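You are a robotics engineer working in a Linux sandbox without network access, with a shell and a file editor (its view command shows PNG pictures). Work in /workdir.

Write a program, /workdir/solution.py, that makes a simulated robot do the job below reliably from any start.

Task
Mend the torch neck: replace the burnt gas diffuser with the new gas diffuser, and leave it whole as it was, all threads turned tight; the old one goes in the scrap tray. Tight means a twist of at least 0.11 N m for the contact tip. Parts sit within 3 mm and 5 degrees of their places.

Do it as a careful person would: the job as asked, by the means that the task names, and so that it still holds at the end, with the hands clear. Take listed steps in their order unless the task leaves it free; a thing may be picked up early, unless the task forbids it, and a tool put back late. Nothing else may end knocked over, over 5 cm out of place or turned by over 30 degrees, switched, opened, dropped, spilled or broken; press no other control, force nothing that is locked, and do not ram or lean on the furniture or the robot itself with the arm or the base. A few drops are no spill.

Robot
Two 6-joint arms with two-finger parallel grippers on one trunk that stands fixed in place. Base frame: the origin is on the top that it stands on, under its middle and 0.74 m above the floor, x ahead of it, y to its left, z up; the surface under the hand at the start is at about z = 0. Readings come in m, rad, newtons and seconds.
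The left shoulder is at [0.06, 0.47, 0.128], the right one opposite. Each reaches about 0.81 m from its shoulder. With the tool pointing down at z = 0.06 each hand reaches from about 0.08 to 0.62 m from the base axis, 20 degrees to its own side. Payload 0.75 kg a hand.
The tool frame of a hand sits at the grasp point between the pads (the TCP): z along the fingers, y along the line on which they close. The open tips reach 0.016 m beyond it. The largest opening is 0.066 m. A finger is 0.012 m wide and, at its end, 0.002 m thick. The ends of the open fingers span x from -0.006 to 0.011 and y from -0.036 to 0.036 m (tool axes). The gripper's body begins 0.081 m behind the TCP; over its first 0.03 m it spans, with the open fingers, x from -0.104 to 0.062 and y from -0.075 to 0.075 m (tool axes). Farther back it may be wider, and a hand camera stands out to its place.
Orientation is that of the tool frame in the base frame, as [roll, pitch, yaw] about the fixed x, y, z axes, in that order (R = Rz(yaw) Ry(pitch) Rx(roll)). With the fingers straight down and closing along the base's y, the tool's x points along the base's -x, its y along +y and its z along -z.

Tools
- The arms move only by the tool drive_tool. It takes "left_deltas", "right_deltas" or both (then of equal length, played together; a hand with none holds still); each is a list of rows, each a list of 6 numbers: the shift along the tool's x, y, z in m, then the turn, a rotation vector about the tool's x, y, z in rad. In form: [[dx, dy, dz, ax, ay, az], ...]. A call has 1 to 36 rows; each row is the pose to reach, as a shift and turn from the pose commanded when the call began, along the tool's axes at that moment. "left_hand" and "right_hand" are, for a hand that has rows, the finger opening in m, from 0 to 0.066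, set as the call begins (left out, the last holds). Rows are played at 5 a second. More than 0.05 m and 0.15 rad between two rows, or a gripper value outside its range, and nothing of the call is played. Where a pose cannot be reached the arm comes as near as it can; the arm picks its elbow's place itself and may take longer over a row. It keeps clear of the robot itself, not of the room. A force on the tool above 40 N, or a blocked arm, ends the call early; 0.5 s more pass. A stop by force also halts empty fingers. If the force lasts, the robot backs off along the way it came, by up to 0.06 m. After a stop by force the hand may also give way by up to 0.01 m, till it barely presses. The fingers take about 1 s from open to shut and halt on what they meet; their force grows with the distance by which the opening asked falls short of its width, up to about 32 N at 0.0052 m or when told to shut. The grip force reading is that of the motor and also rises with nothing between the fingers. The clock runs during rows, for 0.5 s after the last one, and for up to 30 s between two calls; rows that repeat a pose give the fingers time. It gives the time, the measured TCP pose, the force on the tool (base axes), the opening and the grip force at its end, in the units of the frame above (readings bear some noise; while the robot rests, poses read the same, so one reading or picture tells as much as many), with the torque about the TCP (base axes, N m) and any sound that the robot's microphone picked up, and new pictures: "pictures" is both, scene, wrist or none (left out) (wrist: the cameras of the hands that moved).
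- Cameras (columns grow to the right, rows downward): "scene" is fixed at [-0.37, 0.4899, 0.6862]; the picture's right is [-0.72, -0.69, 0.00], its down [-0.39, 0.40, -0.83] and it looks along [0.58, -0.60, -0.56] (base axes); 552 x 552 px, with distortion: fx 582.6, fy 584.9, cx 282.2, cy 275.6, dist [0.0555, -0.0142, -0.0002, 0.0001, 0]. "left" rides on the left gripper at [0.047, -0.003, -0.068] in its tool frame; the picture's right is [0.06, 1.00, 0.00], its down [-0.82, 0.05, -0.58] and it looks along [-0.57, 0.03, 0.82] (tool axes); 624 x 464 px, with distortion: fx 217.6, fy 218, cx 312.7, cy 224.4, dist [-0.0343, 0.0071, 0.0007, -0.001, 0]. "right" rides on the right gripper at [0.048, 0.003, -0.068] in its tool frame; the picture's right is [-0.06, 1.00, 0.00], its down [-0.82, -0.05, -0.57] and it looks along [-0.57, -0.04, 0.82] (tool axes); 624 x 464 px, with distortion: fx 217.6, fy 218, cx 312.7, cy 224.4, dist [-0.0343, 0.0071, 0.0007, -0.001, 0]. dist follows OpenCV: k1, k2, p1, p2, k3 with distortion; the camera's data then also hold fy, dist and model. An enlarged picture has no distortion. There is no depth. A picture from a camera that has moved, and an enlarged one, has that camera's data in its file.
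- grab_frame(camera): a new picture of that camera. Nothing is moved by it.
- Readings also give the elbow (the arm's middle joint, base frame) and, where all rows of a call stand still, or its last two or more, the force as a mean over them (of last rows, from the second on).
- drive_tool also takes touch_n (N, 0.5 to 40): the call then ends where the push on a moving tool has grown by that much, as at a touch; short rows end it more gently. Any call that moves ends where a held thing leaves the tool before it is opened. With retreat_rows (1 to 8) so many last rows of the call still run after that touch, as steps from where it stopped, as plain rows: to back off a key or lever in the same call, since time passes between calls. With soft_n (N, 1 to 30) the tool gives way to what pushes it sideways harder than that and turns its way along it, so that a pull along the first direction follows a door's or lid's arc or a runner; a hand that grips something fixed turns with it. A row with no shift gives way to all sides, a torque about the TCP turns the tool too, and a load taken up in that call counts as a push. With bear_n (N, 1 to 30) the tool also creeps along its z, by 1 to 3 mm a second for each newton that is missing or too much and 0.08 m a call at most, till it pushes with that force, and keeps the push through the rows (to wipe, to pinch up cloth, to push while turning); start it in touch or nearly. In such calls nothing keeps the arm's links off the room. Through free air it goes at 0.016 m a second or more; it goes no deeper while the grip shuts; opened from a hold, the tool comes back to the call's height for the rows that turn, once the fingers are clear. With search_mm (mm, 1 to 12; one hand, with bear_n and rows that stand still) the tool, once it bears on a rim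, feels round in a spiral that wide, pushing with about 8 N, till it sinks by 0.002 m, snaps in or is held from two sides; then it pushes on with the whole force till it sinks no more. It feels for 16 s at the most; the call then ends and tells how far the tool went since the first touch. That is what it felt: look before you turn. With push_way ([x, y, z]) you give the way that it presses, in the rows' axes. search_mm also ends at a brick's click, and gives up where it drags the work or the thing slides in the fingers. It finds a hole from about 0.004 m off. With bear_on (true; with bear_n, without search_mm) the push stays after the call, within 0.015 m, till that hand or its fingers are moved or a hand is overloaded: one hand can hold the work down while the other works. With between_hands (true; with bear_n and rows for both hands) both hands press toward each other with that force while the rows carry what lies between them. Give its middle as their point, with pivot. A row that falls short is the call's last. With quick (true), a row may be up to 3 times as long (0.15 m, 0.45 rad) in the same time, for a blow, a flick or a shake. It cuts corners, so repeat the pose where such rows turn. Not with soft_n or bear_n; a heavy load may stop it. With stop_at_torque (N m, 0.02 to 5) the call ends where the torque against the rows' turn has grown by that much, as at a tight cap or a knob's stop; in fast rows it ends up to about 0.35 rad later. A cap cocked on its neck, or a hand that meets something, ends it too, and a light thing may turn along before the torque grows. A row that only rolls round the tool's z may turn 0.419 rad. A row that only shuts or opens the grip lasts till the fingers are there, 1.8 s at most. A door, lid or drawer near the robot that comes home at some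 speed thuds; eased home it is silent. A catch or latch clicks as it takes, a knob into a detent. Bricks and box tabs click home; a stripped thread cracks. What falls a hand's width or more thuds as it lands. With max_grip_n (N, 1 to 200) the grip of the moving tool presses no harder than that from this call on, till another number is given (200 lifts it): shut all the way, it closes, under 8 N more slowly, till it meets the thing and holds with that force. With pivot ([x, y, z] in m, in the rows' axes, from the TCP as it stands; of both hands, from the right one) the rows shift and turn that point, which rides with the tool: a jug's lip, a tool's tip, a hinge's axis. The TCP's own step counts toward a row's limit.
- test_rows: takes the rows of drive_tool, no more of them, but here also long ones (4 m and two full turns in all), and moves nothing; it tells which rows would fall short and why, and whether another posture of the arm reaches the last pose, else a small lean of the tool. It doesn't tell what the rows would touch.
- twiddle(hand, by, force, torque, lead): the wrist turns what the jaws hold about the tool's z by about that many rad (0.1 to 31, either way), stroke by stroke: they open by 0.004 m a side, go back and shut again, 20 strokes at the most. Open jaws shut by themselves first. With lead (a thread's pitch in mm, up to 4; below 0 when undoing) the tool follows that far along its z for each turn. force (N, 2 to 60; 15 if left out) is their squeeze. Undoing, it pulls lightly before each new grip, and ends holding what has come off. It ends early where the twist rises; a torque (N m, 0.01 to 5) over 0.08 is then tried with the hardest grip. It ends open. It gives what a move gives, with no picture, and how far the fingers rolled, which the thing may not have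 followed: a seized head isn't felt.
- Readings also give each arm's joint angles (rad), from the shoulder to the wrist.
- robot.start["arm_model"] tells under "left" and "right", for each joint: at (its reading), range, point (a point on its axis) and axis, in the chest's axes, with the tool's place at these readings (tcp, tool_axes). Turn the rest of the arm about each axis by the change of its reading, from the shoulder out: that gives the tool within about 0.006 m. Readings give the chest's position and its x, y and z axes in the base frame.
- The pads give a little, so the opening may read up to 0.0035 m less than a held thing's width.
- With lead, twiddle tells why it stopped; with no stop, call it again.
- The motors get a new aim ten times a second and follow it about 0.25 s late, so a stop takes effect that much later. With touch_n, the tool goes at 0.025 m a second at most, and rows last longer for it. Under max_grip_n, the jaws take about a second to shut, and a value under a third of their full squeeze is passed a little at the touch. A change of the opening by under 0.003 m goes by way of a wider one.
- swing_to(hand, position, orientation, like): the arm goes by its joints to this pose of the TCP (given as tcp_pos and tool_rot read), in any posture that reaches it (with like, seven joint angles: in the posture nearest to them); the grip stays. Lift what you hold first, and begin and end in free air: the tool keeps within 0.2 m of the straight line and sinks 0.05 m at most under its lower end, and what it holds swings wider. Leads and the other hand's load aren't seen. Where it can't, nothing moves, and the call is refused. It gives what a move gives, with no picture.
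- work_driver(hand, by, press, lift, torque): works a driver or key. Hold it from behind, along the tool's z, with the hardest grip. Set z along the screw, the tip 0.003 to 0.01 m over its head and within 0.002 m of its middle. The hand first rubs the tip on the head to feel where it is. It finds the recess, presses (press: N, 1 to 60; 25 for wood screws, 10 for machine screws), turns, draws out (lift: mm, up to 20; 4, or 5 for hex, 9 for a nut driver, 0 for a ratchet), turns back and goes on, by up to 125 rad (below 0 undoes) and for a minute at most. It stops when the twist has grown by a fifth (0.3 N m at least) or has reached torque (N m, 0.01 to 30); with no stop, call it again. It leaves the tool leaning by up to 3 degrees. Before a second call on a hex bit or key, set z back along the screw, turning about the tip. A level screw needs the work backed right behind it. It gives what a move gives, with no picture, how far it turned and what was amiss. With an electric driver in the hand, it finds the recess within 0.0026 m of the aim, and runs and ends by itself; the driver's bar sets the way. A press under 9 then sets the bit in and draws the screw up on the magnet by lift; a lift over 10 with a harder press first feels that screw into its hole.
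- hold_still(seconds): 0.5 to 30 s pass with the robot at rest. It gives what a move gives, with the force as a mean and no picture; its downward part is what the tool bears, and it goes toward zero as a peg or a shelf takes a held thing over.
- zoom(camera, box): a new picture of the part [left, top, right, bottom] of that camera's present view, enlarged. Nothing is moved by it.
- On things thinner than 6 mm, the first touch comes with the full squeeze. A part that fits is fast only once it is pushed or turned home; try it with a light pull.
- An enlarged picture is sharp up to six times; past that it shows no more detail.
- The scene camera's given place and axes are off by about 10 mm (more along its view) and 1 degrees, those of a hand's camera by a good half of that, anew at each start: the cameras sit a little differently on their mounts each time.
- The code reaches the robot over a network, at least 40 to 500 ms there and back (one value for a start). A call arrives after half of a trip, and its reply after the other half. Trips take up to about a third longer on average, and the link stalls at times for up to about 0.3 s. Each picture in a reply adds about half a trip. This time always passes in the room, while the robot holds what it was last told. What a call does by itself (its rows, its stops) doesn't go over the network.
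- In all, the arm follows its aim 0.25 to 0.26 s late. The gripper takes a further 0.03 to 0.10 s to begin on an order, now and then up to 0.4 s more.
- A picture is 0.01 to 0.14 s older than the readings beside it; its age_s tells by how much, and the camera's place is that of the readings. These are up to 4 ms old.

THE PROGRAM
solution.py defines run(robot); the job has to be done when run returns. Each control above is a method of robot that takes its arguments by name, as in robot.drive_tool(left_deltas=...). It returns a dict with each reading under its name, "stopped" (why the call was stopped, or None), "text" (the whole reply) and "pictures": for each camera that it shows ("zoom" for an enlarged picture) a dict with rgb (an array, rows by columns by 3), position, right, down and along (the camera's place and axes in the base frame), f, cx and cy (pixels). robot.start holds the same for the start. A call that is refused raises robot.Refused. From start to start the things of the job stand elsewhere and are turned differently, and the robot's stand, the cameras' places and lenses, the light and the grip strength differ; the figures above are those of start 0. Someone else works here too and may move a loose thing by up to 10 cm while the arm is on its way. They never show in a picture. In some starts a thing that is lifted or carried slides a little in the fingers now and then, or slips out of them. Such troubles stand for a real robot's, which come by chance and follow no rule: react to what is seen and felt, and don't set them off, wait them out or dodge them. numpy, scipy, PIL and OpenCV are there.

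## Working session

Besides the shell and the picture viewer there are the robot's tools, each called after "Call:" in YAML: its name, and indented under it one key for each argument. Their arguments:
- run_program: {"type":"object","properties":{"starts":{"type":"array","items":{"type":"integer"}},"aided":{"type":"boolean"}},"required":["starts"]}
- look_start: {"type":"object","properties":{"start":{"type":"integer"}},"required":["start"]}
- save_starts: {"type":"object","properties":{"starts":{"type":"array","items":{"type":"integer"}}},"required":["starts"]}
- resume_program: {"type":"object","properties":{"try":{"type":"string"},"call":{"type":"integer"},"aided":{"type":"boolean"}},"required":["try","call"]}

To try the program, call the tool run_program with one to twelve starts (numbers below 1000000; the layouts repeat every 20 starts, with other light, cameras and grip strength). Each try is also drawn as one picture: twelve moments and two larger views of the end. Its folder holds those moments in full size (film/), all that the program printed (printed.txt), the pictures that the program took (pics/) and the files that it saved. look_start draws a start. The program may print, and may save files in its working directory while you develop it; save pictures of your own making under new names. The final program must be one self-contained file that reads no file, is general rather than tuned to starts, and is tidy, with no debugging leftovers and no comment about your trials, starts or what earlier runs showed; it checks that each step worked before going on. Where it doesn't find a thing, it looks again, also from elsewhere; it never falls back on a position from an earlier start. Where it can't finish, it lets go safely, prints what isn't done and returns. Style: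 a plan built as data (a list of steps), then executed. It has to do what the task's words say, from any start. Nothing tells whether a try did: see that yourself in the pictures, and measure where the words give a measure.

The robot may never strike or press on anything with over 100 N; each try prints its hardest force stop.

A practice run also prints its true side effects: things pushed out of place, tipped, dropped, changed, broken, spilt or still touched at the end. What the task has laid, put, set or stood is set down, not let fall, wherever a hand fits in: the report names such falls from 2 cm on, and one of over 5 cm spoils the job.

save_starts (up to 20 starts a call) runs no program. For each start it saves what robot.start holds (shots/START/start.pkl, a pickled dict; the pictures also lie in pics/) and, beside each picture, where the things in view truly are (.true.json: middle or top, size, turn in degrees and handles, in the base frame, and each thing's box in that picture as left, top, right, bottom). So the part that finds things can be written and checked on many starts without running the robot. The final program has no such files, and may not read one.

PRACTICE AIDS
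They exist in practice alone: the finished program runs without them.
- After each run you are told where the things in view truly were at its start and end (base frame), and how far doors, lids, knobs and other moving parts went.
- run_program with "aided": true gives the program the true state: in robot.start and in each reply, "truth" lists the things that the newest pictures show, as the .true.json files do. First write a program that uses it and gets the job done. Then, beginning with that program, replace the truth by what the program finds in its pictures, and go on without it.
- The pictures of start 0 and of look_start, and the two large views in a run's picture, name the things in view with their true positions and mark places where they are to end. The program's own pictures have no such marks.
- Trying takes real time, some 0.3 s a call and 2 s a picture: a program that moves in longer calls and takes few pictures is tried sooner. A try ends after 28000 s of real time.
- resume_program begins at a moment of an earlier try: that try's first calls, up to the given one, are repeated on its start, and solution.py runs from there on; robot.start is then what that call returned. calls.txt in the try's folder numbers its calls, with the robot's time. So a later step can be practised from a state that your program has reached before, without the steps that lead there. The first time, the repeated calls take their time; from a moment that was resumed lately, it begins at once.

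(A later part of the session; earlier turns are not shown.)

View /workdir/dev/a.png

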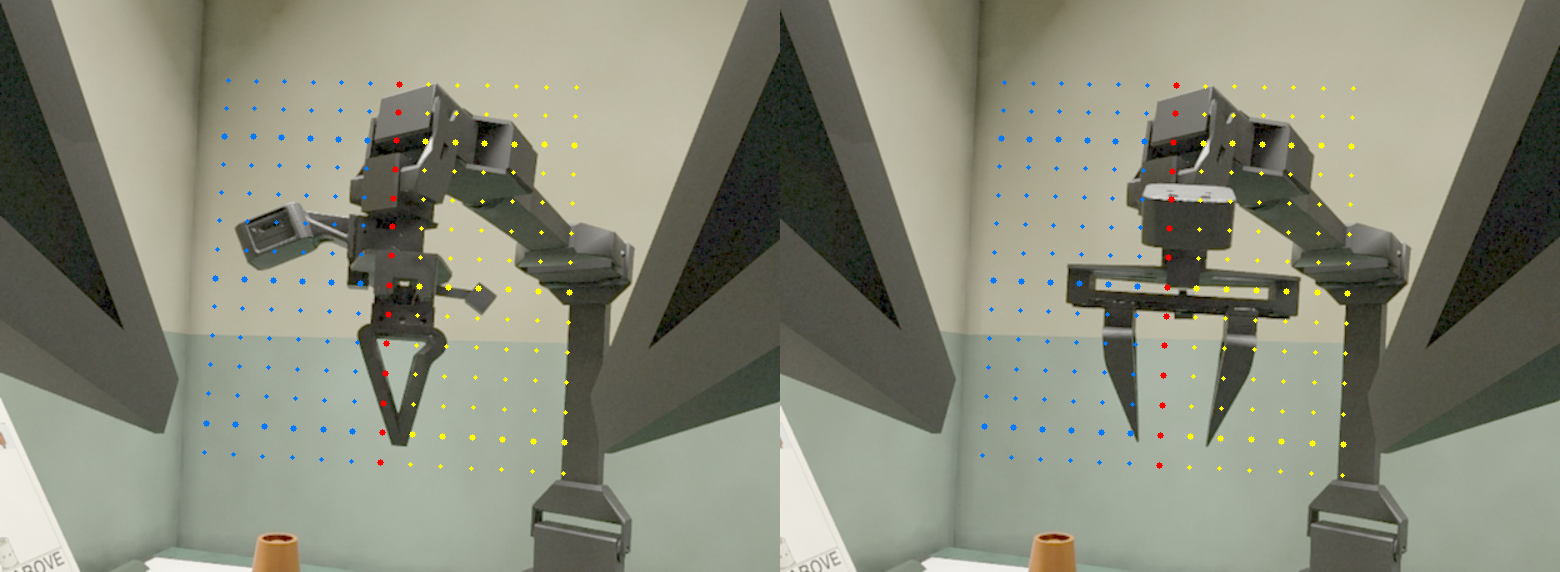

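```bash
cd /workdir; wc -l src/* dev/*.py; cat src/a_math.py src/b_arm.py
```

```text
   73 src/a_math.py
  158 src/b_arm.py
   49 src/c_solid.py
  239 src/d_fit.py
   84 src/e_parts.py
   73 src/f_colour.py
  161 src/g_world.py
   21 dev/ba.py
   36 dev/ba2.py
   14 dev/core.py
   28 dev/ctl0.py
   19 dev/fb.py
   20 dev/g1.py
   13 dev/g2.py
   12 dev/g3.py
   14 dev/g4.py
   15 dev/g5.py
   27 dev/g6.py
   15 dev/g7.py
   26 dev/kin.py
   69 dev/lib.py
   15 dev/mont.py
   14 dev/plot.py
   30 dev/pw.py
   16 dev/sv.py
   10 dev/t.py
   17 dev/tab.py
   11 dev/v.py
  134 dev/vis0.py
 1413 total
from functools import cached_property

import cv2
import numpy as np
from scipy.ndimage import gaussian_filter1d
from scipy.spatial.transform import Rotation

X, Y, Z = np.eye(3)
norm = np.linalg.norm


class Trouble(Exception):
    """A step could not be done."""


# ---------------------------------------------------------------- frames

def turn(vector):
    return Rotation.from_rotvec(vector).as_matrix()


def turn_vector(rot):
    return Rotation.from_matrix(rot).as_rotvec()


def frame(rot=np.eye(3), at=(0, 0, 0)):
    rot, at = np.asarray(rot, float), np.asarray(at, float)
    out = np.zeros(np.broadcast_shapes(rot.shape[:-2], at.shape[:-1]) + (4, 4))
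    out[..., :3, :3], out[..., :3, 3], out[..., 3, 3] = rot, at, 1
    return out


def shift(vector):
    return frame(at=vector)


def spin(axis, angle):
    return frame(turn(np.multiply.outer(angle, axis)))


def inverse(pose):
    back = np.swapaxes(pose[..., :3, :3], -1, -2)
    return frame(back, -(back @ pose[..., :3, 3:])[..., 0])


def apply(pose, points):
    return np.asarray(points, float) @ pose[:3, :3].T + pose[:3, 3]


def as_row(pose):
    return np.r_[pose[:3, 3], turn_vector(pose[:3, :3])]


def from_row(row):
    return frame(turn(row[3:]), row[:3])


def unit(vector):
    return vector / (norm(vector, axis=-1, keepdims=True) + 1e-12)


def angle_between(a, b):
    return np.arctan2(norm(np.cross(a, b)), np.dot(a, b))


def align(a, b):
    """The shortest turn that takes direction a to direction b."""
    axis = np.cross(a, b) if norm(np.cross(a, b)) > 1e-9 else np.cross(a, a[[1, 2, 0]] + X)
    return turn(unit(axis) * angle_between(a, b))


def wrap(angle, period=2 * np.pi):
    return (angle + period / 2) % period - period / 2


# ---------------------------------------------------------------- arms

class Chain:
    """Kinematics of one arm. Joint angles count about +z and +y of the upright arm."""
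    LOW = np.array([-2.9, -1.75, 0.1, -2.85, 0.3, -2.85])
    HIGH = np.array([2.9, 1.17, 3.0, 2.85, 2.1, 2.85])

    def __init__(self, model, chest):
        points = np.array(model['point'])
        self.shoulder = points[1] + chest
        elbow = turn(-model['at'][1] * np.array(model['axis'][1])) @ (points[3] - points[1])
        self.upper = np.array([norm(elbow[:2]), 0, elbow[2]])
        self.fore = norm(points[5] - points[3])
        self.hand = norm(model['tcp'] - points[5])

    def links(self, q):
        """Frames of the upper arm, the forearm and the tool."""
        upper = shift(self.shoulder) @ spin(Z, q[..., 0]) @ spin(Y, q[..., 1])
        fore = upper @ shift(self.upper) @ spin(Y, q[..., 2])
        wrist = fore @ shift(Z * self.fore) @ spin(Z, q[..., 3]) @ spin(Y, q[..., 4])
        return upper, fore, wrist @ spin(Z, q[..., 5]) @ shift(Z * self.hand)

    def tool(self, q):
        return self.links(q)[2]

    def solve(self, pose):
        """Joint angles with the elbow up and the wrist bent forward."""
        wrist = pose[..., :3, 3] - self.hand * pose[..., :3, 2] - self.shoulder
        upper, crook = norm(self.upper), np.arctan2(self.upper[0], self.upper[2])
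        cosine = (norm(wrist, axis=-1) ** 2 - upper ** 2 - self.fore ** 2) / (2 * upper * self.fore)
        bend = np.arccos(np.clip(cosine, -1, 1))
        lean = (np.arctan2(norm(wrist[..., :2], axis=-1), wrist[..., 2])
                - np.arctan2(self.fore * np.sin(bend), upper + self.fore * np.cos(bend)))
        waist = np.arctan2(wrist[..., 1], wrist[..., 0])
        rest = inverse(spin(Z, waist) @ spin(Y, lean + bend)) @ pose
        return np.stack([waist, lean - crook, bend + crook,
                         np.arctan2(rest[..., 1, 2], rest[..., 0, 2]),
                         np.arccos(np.clip(rest[..., 2, 2], -1, 1)),
                         np.arctan2(rest[..., 2, 1], -rest[..., 2, 0])], -1)

    def ease(self, q):
        """How far (rad) a posture is from its nearest limit or from the stretched arm."""
        return np.minimum(np.minimum(q - self.LOW, self.HIGH - q).min(-1), q[..., 2] - 0.45)

    def jacobian(self, q, point):
        """Shift of a point of the tool and turn of the tool, for each joint."""
        here, near = self.tool(q), self.tool(q + 1e-5 * np.eye(6))
        return np.array([np.r_[apply(t, point) - apply(here, point), turn_vector(t[:3, :3] @ here[:3, :3].T)]
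                         for t in near]).T / 1e-5


class Arm:
    """One arm with soft, sticking joints, and what the cameras have told about its errors."""

    def __init__(self, robot, side):
        self.robot, self.side = robot, side
        self.chain = Chain(robot.start['arm_model'][side], np.array(robot.start['chest position']))
        self.offset = np.zeros(6)   # true joint angles less those read
        self.held = self.in_hand = None
        self.take(robot.start)
        self.aim = self.q.copy()    # joint angles last commanded
        self.given_mount = inverse(self.read) @ View(robot.start['pictures'][side]).pose
        self.mount = self.given_mount

    def take(self, reply):
        value = lambda name: np.array(reply[f'{self.side}_{name}'])
        self.read = frame(Rotation.from_euler('xyz', value('tool_rot')).as_matrix(), value('tcp_pos'))
        self.q = self.chain.solve(self.read)
        self.width, self.squeeze = float(value('width')), float(value('finger_force'))
        self.force, self.moment = value('wrist_force'), value('moment')
        self.stopped = reply.get('stopped')

    @property
    def pose(self):
        return self.chain.tool(self.q + self.offset)

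    def joints_for(self, pose):
        return self.chain.solve(pose) - self.offset

    def slack(self, q):
        """By how much the command has to lead each joint to move it down, and to move it up."""
        reach = self.chain.upper[2] * np.sin(q[1] + 0.2) + self.chain.fore * np.sin(q[1] + q[2])
        return (np.array([-0.001, -0.010 - 0.065 * reach, -0.016, -0.001, -0.002, -0.002]),
                np.array([0.001, -0.002, -0.004, 0.001, 0.002, 0.002]))

    def drive(self, rows, **options):
        """One call of drive_tool, with rows given as poses relative to the one commanded."""
        target = self.chain.tool(self.aim) @ rows[-1]
        deltas = [[float(v) for v in as_row(row)] for row in rows]
        if 'width' in options:
            options[f'{self.side}_hand'] = float(options.pop('width'))
        self.take(self.robot.drive_tool(**{f'{self.side}_deltas': deltas}, **options))
        self.aim = self.q.copy() if self.stopped else self.chain.solve(target)

    def command(self, aims, **options):
        """Commands a list of postures, cut into rows of an easy pace."""
        aims, steps = [self.aim, *aims], []
        for a, b in zip(aims, aims[1:]):
            step = as_row(inverse(self.chain.tool(a)) @ self.chain.tool(b))
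            count = int(max(norm(step[:3]) / 0.03, np.abs(b - a).sum() / 0.14)) + 1
            steps += list(np.linspace(a, b, count + 1)[1:])
        for first in range(0, len(steps), 35):
            rows = inverse(self.chain.tool(self.aim)) @ self.chain.tool(np.array(steps[first:first + 35]))
            self.drive([*rows, rows[-1]], **options)
            if self.stopped:
                return

    def follow(self, postures, free=True, **options):
        """Moves through postures, leading each joint by its slack."""
        before, lead, aims = self.q, self.aim - self.q, []
        for last, q in zip([self.q, *postures], postures):
            down, up = self.slack(q)
            share = np.clip(np.abs(q - last) / 0.002, 0, 1)
            lead = lead + share * (np.where(q > last, up, down) - lead)
            aims.append(q + lead)
        self.command(aims, **options)
        if free and not self.stopped:
            down, up = self.slack(self.q)
            lead = np.clip(self.aim - self.q, down, up)
            edge = np.where(q > last, up, down)
            self.aim = self.q + np.where(np.abs(self.q - before) > 0.005, edge, lead)

    def line(self, goal, step=0.01, **options):
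        """Moves the tool straight to a pose."""
        start = self.pose
        way = as_row(inverse(start) @ goal)
        count = int(max(norm(way[:3]) / step, norm(way[3:]) / 0.1)) + 1
        self.follow([self.joints_for(start @ from_row(way * k / count)) for k in range(1, count + 1)], **options)

    def miss(self, goal, point):
        """What a point of the tool lacks of its place at the goal, and the turn that is lacking."""
        pose = self.pose
        return np.r_[apply(goal, point) - apply(pose, point), turn_vector(goal[:3, :3] @ pose[:3, :3].T)]

    def settle(self, goal, point=(0, 0, 0), across=0.0005, height=0.002, angle=0.012, tries=10):
        """Small corrections until a point of the tool is within these bounds of its place at the goal."""
        bounds = np.array([across, across, height, angle, angle, angle])
        for attempt in range(tries + 1):
            miss = self.miss(goal, point) / bounds
            if max(norm(miss[:2]), abs(miss[2]), norm(miss[3:])) < 1:
                return True
            if attempt == tries:
                return False
            effect = self.chain.jacobian(self.q, point) / bounds[:, None]
            others = np.delete(effect, 1, axis=1)
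            change = np.linalg.lstsq(others, miss, rcond=1e-4)[0]
            if norm(others @ change - miss) < 0.5:
                change = np.insert(change, 1, 0)    # the stickiest joint, the shoulder, can stay
            else:
                change = np.linalg.lstsq(effect, miss, rcond=1e-4)[0]
            self.follow([self.q + change * (0.9 if norm(miss) > 3 else 0.7)])
            if self.stopped:
                return False

    def fingers(self, width, **options):
        self.drive([np.eye(4)], width=width, **options)
```

```bash
cd /workdir; cat src/c_solid.py src/d_fit.py src/e_parts.py
```

```text
# ---------------------------------------------------------------- solids
# A solid is a function that gives the signed distance of points from it.

def box(pose, half):
    back = inverse(pose)

    def distance(points):
        out = np.abs(apply(back, points)) - half
        return norm(np.maximum(out, 0), axis=-1) + np.minimum(out.max(-1), 0)
    return distance


def rod(a, b, radius):
    a, along = np.asarray(a, float), np.subtract(b, a)

    def distance(points):
        share = np.clip((points - a) @ along / (along @ along), 0, 1)
        return norm(points - a - share[..., None] * along, axis=-1) - radius
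    return distance


def drum(pose, radius, height):
    back = inverse(pose)

    def distance(points):
        local = apply(back, points)
        out = np.stack([norm(local[..., :2], axis=-1) - radius, np.abs(local[..., 2] - height / 2) - height / 2], -1)
        return norm(np.maximum(out, 0), axis=-1) + np.minimum(out.max(-1), 0)
    return distance


def placed(pose, solid):
    back = inverse(pose)
    return lambda points: solid(apply(back, points))


def union(solids):
    solids = list(solids)
    return lambda points: np.min([solid(points) for solid in solids], axis=0)


def fingers_solid(width):
    """The two wedge-shaped fingers, in the tool frame."""
    def distance(points):
        x, y, back = points[..., 0], np.abs(points[..., 1]) - width / 2, FINGER_END - points[..., 2]
        return np.max([-back, -y, x - 0.0092 - 0.2 * back, -x - 0.0012 - 0.36 * back, y - 0.002 - 0.55 * back], axis=0)
    return distance


# ---------------------------------------------------------------- fitting edge models to pictures
# An edge point is a row of: place, direction along the edge, direction out of the thing, and its
# tint, which says how log RGB changes from outside to inside.

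RED, BLUE, YELLOW = np.array([1, -.7, -.3]), np.array([-.3, -.7, 1]), np.array([.7, .3, -1])
BRIGHT, DARK, EITHER = np.array([.4, .4, .2]), np.array([-.4, -.4, -.2]), np.zeros(3)


class View:
    """A picture and its camera."""

    def __init__(self, picture):
        self.rgb = picture['rgb'].astype('f4')
        axes = np.c_[picture['right'], picture['down'], picture['along']]
        self.pose = frame(Rotation.from_matrix(axes).as_matrix(), picture['position'])
        self.f = np.array([picture['f'], picture.get('fy', picture['f'])])
        self.centre = np.array([picture['cx'], picture['cy']])
        self.dist = np.array(picture.get('dist', np.zeros(5)), float)
        self.size = np.array(self.rgb.shape[1::-1])
        self.screen = []    # solids of the own hand that hide things

    @cached_property
    def masks(self):
        return colour_masks(self)

    def pixels(self, points):
        local = (points - self.pose[:3, 3]) @ self.pose[:3, :3]
        x, y = np.moveaxis(np.clip(local[..., :2] / np.maximum(local[..., 2:], 1e-3), -3, 3), -1, 0)
        k1, k2, p1, p2, _ = self.dist
        r2 = x * x + y * y
        swell = 1 + k1 * r2 + k2 * r2 * r2
        return self.centre + self.f * np.stack([x * swell + 2 * p1 * x * y + p2 * (r2 + 2 * x * x),
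                                                y * swell + p1 * (r2 + 2 * y * y) + 2 * p2 * x * y], -1)

    def on_level(self, pixels, height):
        """Where the rays through these pixels meet a level plane."""
        flat = (np.reshape(pixels, (-1, 1, 2)) - self.centre) / self.f
        flat = cv2.undistortPoints(flat, np.eye(3), self.dist)[:, 0]
        rays = np.c_[flat, np.ones(len(flat))] @ self.pose[:3, :3].T
        return self.pose[:3, 3] + rays * (height - self.pose[2, 3]) / np.minimum(rays[:, 2:], -1e-3)

    def shows(self, pixels, margin=0):
        return ((pixels >= margin) & (pixels <= self.size - 1 - margin)).all(-1)

    def sample(self, image, pixels):
        index = np.clip(np.rint(pixels).astype(int), 0, self.size - 1)
        return image[index[..., 1], index[..., 0]]

    def clear(self, points, solids=()):
        """Which points have a free line of sight."""
        solids = [*solids, *self.screen]
        way = self.pose[:3, 3] - points
        length = norm(way, axis=-1, keepdims=True)
        steps = np.cumsum(np.minimum(0.0006 * 1.15 ** np.arange(50), 0.004))
        steps = np.c_[np.minimum(steps, length), np.maximum(length - np.arange(0.05, 0.12, 0.004), steps[0])]
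        probes = points[:, None] + unit(way)[:, None] * steps[..., None]
        return (union(solids)(probes) > -2e-4).all(1) if solids else np.ones(len(points), bool)


def edge_points(places, along, outward, tint):
    return np.hstack([np.broadcast_to(part, places.shape) for part in (places, along, outward, tint)])


def edge_line(a, b, outward, tint, count):
    a, b = np.array(a, float), np.array(b, float)
    return edge_points(a + np.outer((np.arange(count) + .5) / count, b - a), unit(b - a), outward, tint)


def circle(count):
    angles = np.arange(count) * 2 * np.pi / count
    return np.c_[np.cos(angles), np.sin(angles), np.zeros(count)]


class Shape:
    """A thing as the cameras see it: its edges from a given eye, and the solid that hides them."""

    def __init__(self, edges, solid):
        self.edges, self.solid = edges, solid

    def __add__(self, other):
        return Shape(lambda eye: np.vstack([self.edges(eye), other.edges(eye)]), union([self.solid, other.solid]))

    def at(self, pose):
        def edges(eye):
            rows = self.edges(apply(inverse(pose), eye))
            turned = rows[:, 3:9].reshape(-1, 2, 3) @ pose[:3, :3].T
            return np.c_[apply(pose, rows[:, :3]), turned.reshape(-1, 6), rows[:, 9:]]
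        return Shape(edges, placed(pose, self.solid))


def turned_shape(profile, count=36):
    """A turned part. Its convex profile runs out along the bottom, up, and in along the top, as rows of
    radius (mm), height (mm), the tint of the face that follows, and the tint of the ring itself
    where the faces on both sides of it show (None: no edge is seen there)."""
    corners = np.array([row[:2] for row in profile]) * 1e-3
    runs = unit(np.diff(corners, axis=0))
    normals, radial = np.c_[runs[:, 1], -runs[:, 0]], circle(count)
    lift = lambda pair, spokes=radial: pair[0] * spokes + pair[1] * Z

    def edges(eye):
        rows = []
        for i in range(1, len(corners) - 1):
            ring = lift(corners[i])
            before, after = (np.sum(unit(eye - ring) * lift(normals[k]), 1) for k in (i - 1, i))
            outward = lift(unit(normals[i - 1] + normals[i]))
            for mask, out, tint in (((before > 0.05) & (after < 0), outward, profile[i - 1][2]),
                                    ((before < 0) & (after > 0.05), outward, profile[i][2]),
                                    ((before > 0.15) & (after > 0.15), lift(runs[i]), profile[i][3])):
                if tint is not None:
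                    rows.append(edge_points(ring, np.cross(Z, radial), out, tint)[mask])
        for (r0, z0), (r1, z1), row in zip(corners, corners[1:], profile):
            slant = (r0 + (r1 - r0) * (eye[2] - z0) / max(z1 - z0, 1e-6)) / max(norm(eye[:2]), 1e-6)
            if z1 - z0 > 0.004 and abs(slant) < 1 and row[2] is not None:
                for side in (1, -1):
                    spoke = turn(Z * (np.arctan2(eye[1], eye[0]) + side * np.arccos(slant))) @ X
                    rows.append(edge_line(lift((r0, z0), spoke), lift((r1, z1), spoke), spoke, row[2],
                                          int(min(4 + 350 * (z1 - z0), 18))))
        return np.vstack(rows)

    def solid(points):
        section = np.stack([norm(points[..., :2], axis=-1), points[..., 2]], -1)
        return (section @ normals.T - np.sum(corners[:-1] * normals, 1)).max(-1)
    return Shape(edges, solid)


class Outline:
    """The edge points of a shape that one view can show, and their normals in the picture."""

    def __init__(self, view, shape, pose, others=()):
        shape = shape.at(pose)
        rows = shape.edges(view.pose[:3, 3])
        rows = rows[view.shows(view.pixels(rows[:, :3]), 3)]
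        rows = rows[view.clear(rows[:, :3], [shape.solid, *others])]
        self.view, self.points, self.tints = view, rows[:, :3], rows[:, 9:]
        self.pixels = view.pixels(self.points)
        along, out = (view.pixels(self.points + 1e-4 * rows[:, k:k + 3]) - self.pixels for k in (3, 6))
        self.normals = unit(along[:, ::-1] * [1, -1])
        self.normals *= np.sign(np.sum(self.normals * out, 1))[:, None]

    def offsets(self, motions):
        """How far (px) each motion of the shape takes each point along its normal."""
        moved = self.points @ np.swapaxes(motions[:, :3, :3], 1, 2) + motions[:, None, :3, 3]
        return np.sum((self.view.pixels(moved) - self.pixels) * self.normals, -1)

    def contrast(self, motions, scale):
        """For each motion, how well the tints agree with the picture blurred to a scale (px)."""
        image = cv2.GaussianBlur(np.log(self.view.rgb + 10), (0, 0), 0.6 * scale)
        moved = self.view.pixels(self.points @ np.swapaxes(motions[:, :3, :3], 1, 2) + motions[:, None, :3, 3])
        step = (self.view.sample(image, moved - scale * self.normals)
                - self.view.sample(image, moved + scale * self.normals))
        agreement = np.where(self.tints.any(1), np.sum(step * self.tints, -1), 0.15 * np.abs(step).sum(-1))
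        return (np.tanh(agreement / 0.25) * self.view.shows(moved)).sum(-1)

    def match(self, reach):
        """The offset (px) to the best edge within reach of each point, and whether there is one."""
        across = np.arange(-reach - 3, reach + 3.01, 0.5)
        grid = (self.pixels[:, None, None] + self.normals[:, None, None] * across[:, None, None]
                + (self.normals[:, ::-1] * [1, -1])[:, None, None] * np.array([-1.5, 0, 1.5])[:, None])
        strips = cv2.remap(self.view.rgb, grid.reshape(len(grid), -1, 2).astype('f4'), None, cv2.INTER_LINEAR,
                           borderMode=cv2.BORDER_REPLICATE).reshape(*grid.shape[:3], 3).mean(2)
        slope = -2 * gaussian_filter1d(strips, 2, axis=1, order=1)
        relative = slope / (gaussian_filter1d(strips, 3, axis=1) + 10)
        strength = np.where(self.tints.any(1)[:, None], np.einsum('nsk,nk->ns', relative, self.tints),
                            0.5 * norm(relative, axis=2))
        strength = (strength * np.exp(-0.5 * (across / reach) ** 2))[:, 6:-6]
        each, best = np.arange(len(grid)), strength.argmax(1)
        found = (strength[each, best] > 0.025) & (best > 0) & (best < strength.shape[1] - 1)
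        near = best[:, None] + 6 + np.arange(-4, 5)
        weight = np.maximum(np.einsum('nsk,nk->ns', slope[each[:, None], near], slope[each, best + 6]), 0) ** 2
        return (weight * across[near]).sum(1) / (weight.sum(1) + 1e-9), found


class Fit:
    """The pose of a shape in some views, starting from a guess.

    The guess may be off by `spread`: one sigma of shift along, and turn about, the axes of the frame
    `pivot`. `support` is the share of the shape's edge points that were found where the fit puts them."""

    def __init__(self, views, shape, guess, pivot, spread, others=(), search=True):
        self.views, self.guess, self.others = views, guess, others
        self.shapes = shape if isinstance(shape, list) else [shape] * len(views)
        self.pivot, self.spread = pivot, np.array(spread, float)
        starts = self.search() if search else [np.zeros(6)]
        self.support, self.count, self.x = max((self.polish(x) for x in starts), key=lambda result: result[0])
        self.pose = self.motion(self.x) @ guess

    def motion(self, x):
        row = x * self.spread
        return self.pivot @ frame(turn(row[..., 3:]), row[..., :3]) @ inverse(self.pivot)

    def outlines(self, x):
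        found = [Outline(view, shape, self.motion(x) @ self.guess, self.others)
                 for view, shape in zip(self.views, self.shapes)]
        return [outline for outline in found if len(outline.points)]

    def slopes(self, outline, x):
        return outline.offsets(self.motion(x + 1e-3 * np.eye(6)) @ inverse(self.motion(x))).T / 1e-3

    def search(self):
        """Random search from coarse to fine in the first view; gives the best few distinct poses."""
        random = np.random.default_rng(0)
        outline = Outline(self.views[0], self.shapes[0], self.guess, self.others)
        if len(outline.points) < 10:
            return [np.zeros(6)]
        slopes = self.slopes(outline, np.zeros(6))
        metric = slopes.T @ slopes / len(slopes)
        scale = max(np.sqrt(np.trace(metric)) / 4, 1.5)
        crowd = np.vstack([np.zeros(6), 1.3 * random.normal(size=(1500, 6))])
        for step in range(int(np.log(scale / 1.2) / 0.35) + 3):
            score = outline.contrast(self.motion(crowd), scale) / len(slopes) - 0.004 * (crowd ** 2).sum(1)
            crowd, best = crowd[np.argsort(-score)], []
            while len(crowd) and len(best) < 12:
                best.append(crowd[0])
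                apart = crowd - crowd[0]
                crowd = crowd[np.sum(apart @ metric * apart, 1) > scale ** 2]
            noise = np.linalg.cholesky(np.linalg.inv(4 * metric / scale ** 2 + 2 * np.eye(6)))
            parents = np.repeat(best, 120 // (1 + np.arange(len(best))), axis=0)
            crowd = np.vstack([best, parents + random.normal(size=parents.shape) @ noise.T])
            scale = max(scale * 0.7, 1.2)
        return best[:3]

    def polish(self, x):
        widest = min(view.f[0] for view in self.views)
        for reach in (4, 3, 2):
            outlines = self.outlines(x)
            if not outlines:
                return 0, 0, x
            matches = [o.match(reach * (o.view.f[0] / widest) ** (0.3 * (reach - 1.5))) for o in outlines]
            miss, found = (np.concatenate(part) for part in zip(*matches))
            slopes = np.vstack([self.slopes(outline, x) for outline in outlines])
            change = np.zeros(6)
            for sigma in np.geomspace(reach, 0.6, 6):
                weight = 0.5 * found / (1 + ((miss - slopes @ change) / sigma) ** 2) ** 2 / max(sigma, 1) ** 2
                change = np.linalg.solve(slopes.T @ (slopes * weight[:, None]) + np.eye(6), slopes.T @ (weight * miss) - x)
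            x = x + change
        hits = found * np.exp(-0.5 * ((miss - slopes @ change) / 0.8) ** 2)
        return hits.sum() / max(len(hits), 20), len(hits), x


# ---------------------------------------------------------------- the things of the job
# The torch's frame lies on the table under its upright end, with y toward its foot plate.
# A part's frame lies at its foot, with z along its axis.

FINGER_END = 0.016
LF=[-0.0225,1.064,0.1515]
G = dict(cr=13.0, c0=116., c1=132., k0=132., kr=10.4, k1=150., ur=5.6, u1=173.5, ut=5.3, hole=3.9,
         dr=10., dh=24., dt=9.8, di=6.4, db=10.,
         sr=13.4, sz=55.6, st=10.45, si=8.37, sh=78., sb=10.6, tr=3.52, nr=6., h0=8., h1=28., th=42., hr=7.,
         px=40., py=59.7, pc=55., bx=30., by=47.8, br=6.4, bz=9.,
         xa=9., xb=-1., zb=16.04, ft=1.6, bbx=-6.91, bby=1.92, ox=3.87, oy=9.15, gap=-0.17)


def stand_shape():
    def edges(eye):
        rows, half, middle = [], np.array([G['px'], G['py'], 0]) * 1e-3, Y * G['pc'] * 1e-3
        for out in (X, -X, Y, -Y):
            centre, run = middle + out * half, 0.95 * np.cross(Z, out) * half
            centre = centre + Z * (0 if (eye - centre) @ out > 0 else 0.0077)
            rows.append(edge_line(centre - run, centre + run, out, BLUE, 14))
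        for corner in ((1, 1), (1, -1), (-1, 1), (-1, -1)):
            bolt = middle + np.array([G['bx'] * corner[0], G['by'] * corner[1], G['bz']]) * 1e-3
            rows.append(edge_points(bolt + G['br'] * 1e-3 * circle(10), np.cross(Z, circle(10)), circle(10), (.8, .4, -.4)))
        return np.vstack(rows)
    return Shape(edges, union([box(shift([0, 0.05, 0.047]) @ spin(X, np.pi / 4), [0.025, 0.022, 0.018]),
                               rod([0, 0, 0.1], [0, 0.068, 0.028], 0.013), rod([0, 0, 0.1], [0, 0, 0.12], 0.011)]))


def neck_shape():
    return (turned_shape([(0, G['c0'], None, None), (G['cr'], G['c0'], DARK, None), (G['cr'], G['c1'], DARK, None), (0, G['c1'], None, None)])
            + turned_shape([(0, G['k0'], None, None), (G['kr'], G['k0'], YELLOW, None), (G['kr'], G['k1'], YELLOW, None), (0, G['k1'], None, None)]))


def stud_shape():
    return turned_shape([(0, G['k1'], None, None), (G['ur'], G['k1'], YELLOW, None), (G['ur'], G['u1'], YELLOW, None),
                         (G['hole'], G['u1'], YELLOW, BRIGHT), (G['hole'], 165, None, None)], 24)


def diffuser_shape(tint):
    return turned_shape([(G['di'], 0, tint, None), (G['dr'], 0, tint, EITHER), (G['dr'], G['dh'], tint, EITHER),
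                         (G['di'], G['dh'], BRIGHT, BRIGHT), (G['di'], 0, None, None)])


def shroud_shape():
    return turned_shape([(G['sb'], 0, None, None), (G['sr'], 0, RED, None), (G['sr'], G['sz'], RED, None),
                         (G['st'], G['sh'], RED, None), (G['si'], G['sh'], BRIGHT, BRIGHT), (G['si'], 60, None, None)])


def tip_shape():
    cone = turned_shape([(0, G['h1'], None, None), (G['nr'], G['h1'], RED, None), (G['tr'], G['th'], RED, EITHER),
                         (0, G['th'], None, None)], 24)
    stub = turned_shape([(0, 0, RED, None), (3.2, 0, RED, EITHER), (3.2, G['h0'], None, None), (0, G['h0'], None, None)], 12)
    corners, flats = circle(6) * G['hr'] * 1e-3 / np.cos(np.pi / 6), circle(12)[1::2]
    low, high = Z * G['h0'] * 1e-3, Z * G['h1'] * 1e-3

    def edges(eye):
        rows = [np.zeros((0, 12))]
        facing = np.sum(unit(eye - corners - high) * flats, 1)
        for k, (a, b, flat) in enumerate(zip(corners, np.roll(corners, -1, 0), flats)):
            if facing[k] > 0.05:
                rows.append(edge_line(a + low, b + low, -Z, EITHER, 5))
            if facing[k] > 0.05 or eye[2] > high[2]:
                rows.append(edge_line(a + high, b + high, flat + Z, EITHER if facing[k] > 0 else RED, 5))
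            if max(facing[k], facing[k - 1]) > 0.05:
                rows.append(edge_line(a + low, a + high, np.cross(Z, a) if min(facing[k], facing[k - 1]) > 0 else a,
                                      EITHER if min(facing[k], facing[k - 1]) > 0 else RED, 7))
        return np.vstack(rows)

    def solid(points):
        return np.max([(points @ flats.T).max(-1) - G['hr'] * 1e-3, low[2] - points[..., 2], points[..., 2] - high[2]], axis=0)
    return Shape(edges, solid) + cone + stub


def fingers_shape(width):
    rows = []
    for side in (1, -1):
        at = lambda x, y, z: np.array([x, side * ((width * 1e3 + G['gap']) / 2 + y), z]) * 1e-3
        front, back, outer = at(G['xa'], 0, 16), at(G['xb'], 0, G['zb']), at(G['xa'], G['ft'], 16)
        rows += [edge_line(front, back, -side * Y, DARK, 12), edge_line(front, outer, X + Z, DARK, 3),
                 edge_line(back, at(G['xb'] + G['bbx'], G['bby'], G['zb'] - 20), -side * Y, DARK, 16),
                 edge_line(outer, at(G['xa'] + G['ox'], G['ft'] + G['oy'], -4), side * Y, DARK, 16)]
    return Shape(lambda eye: np.vstack(rows), lambda points: np.ones(points.shape[:-1]))
```

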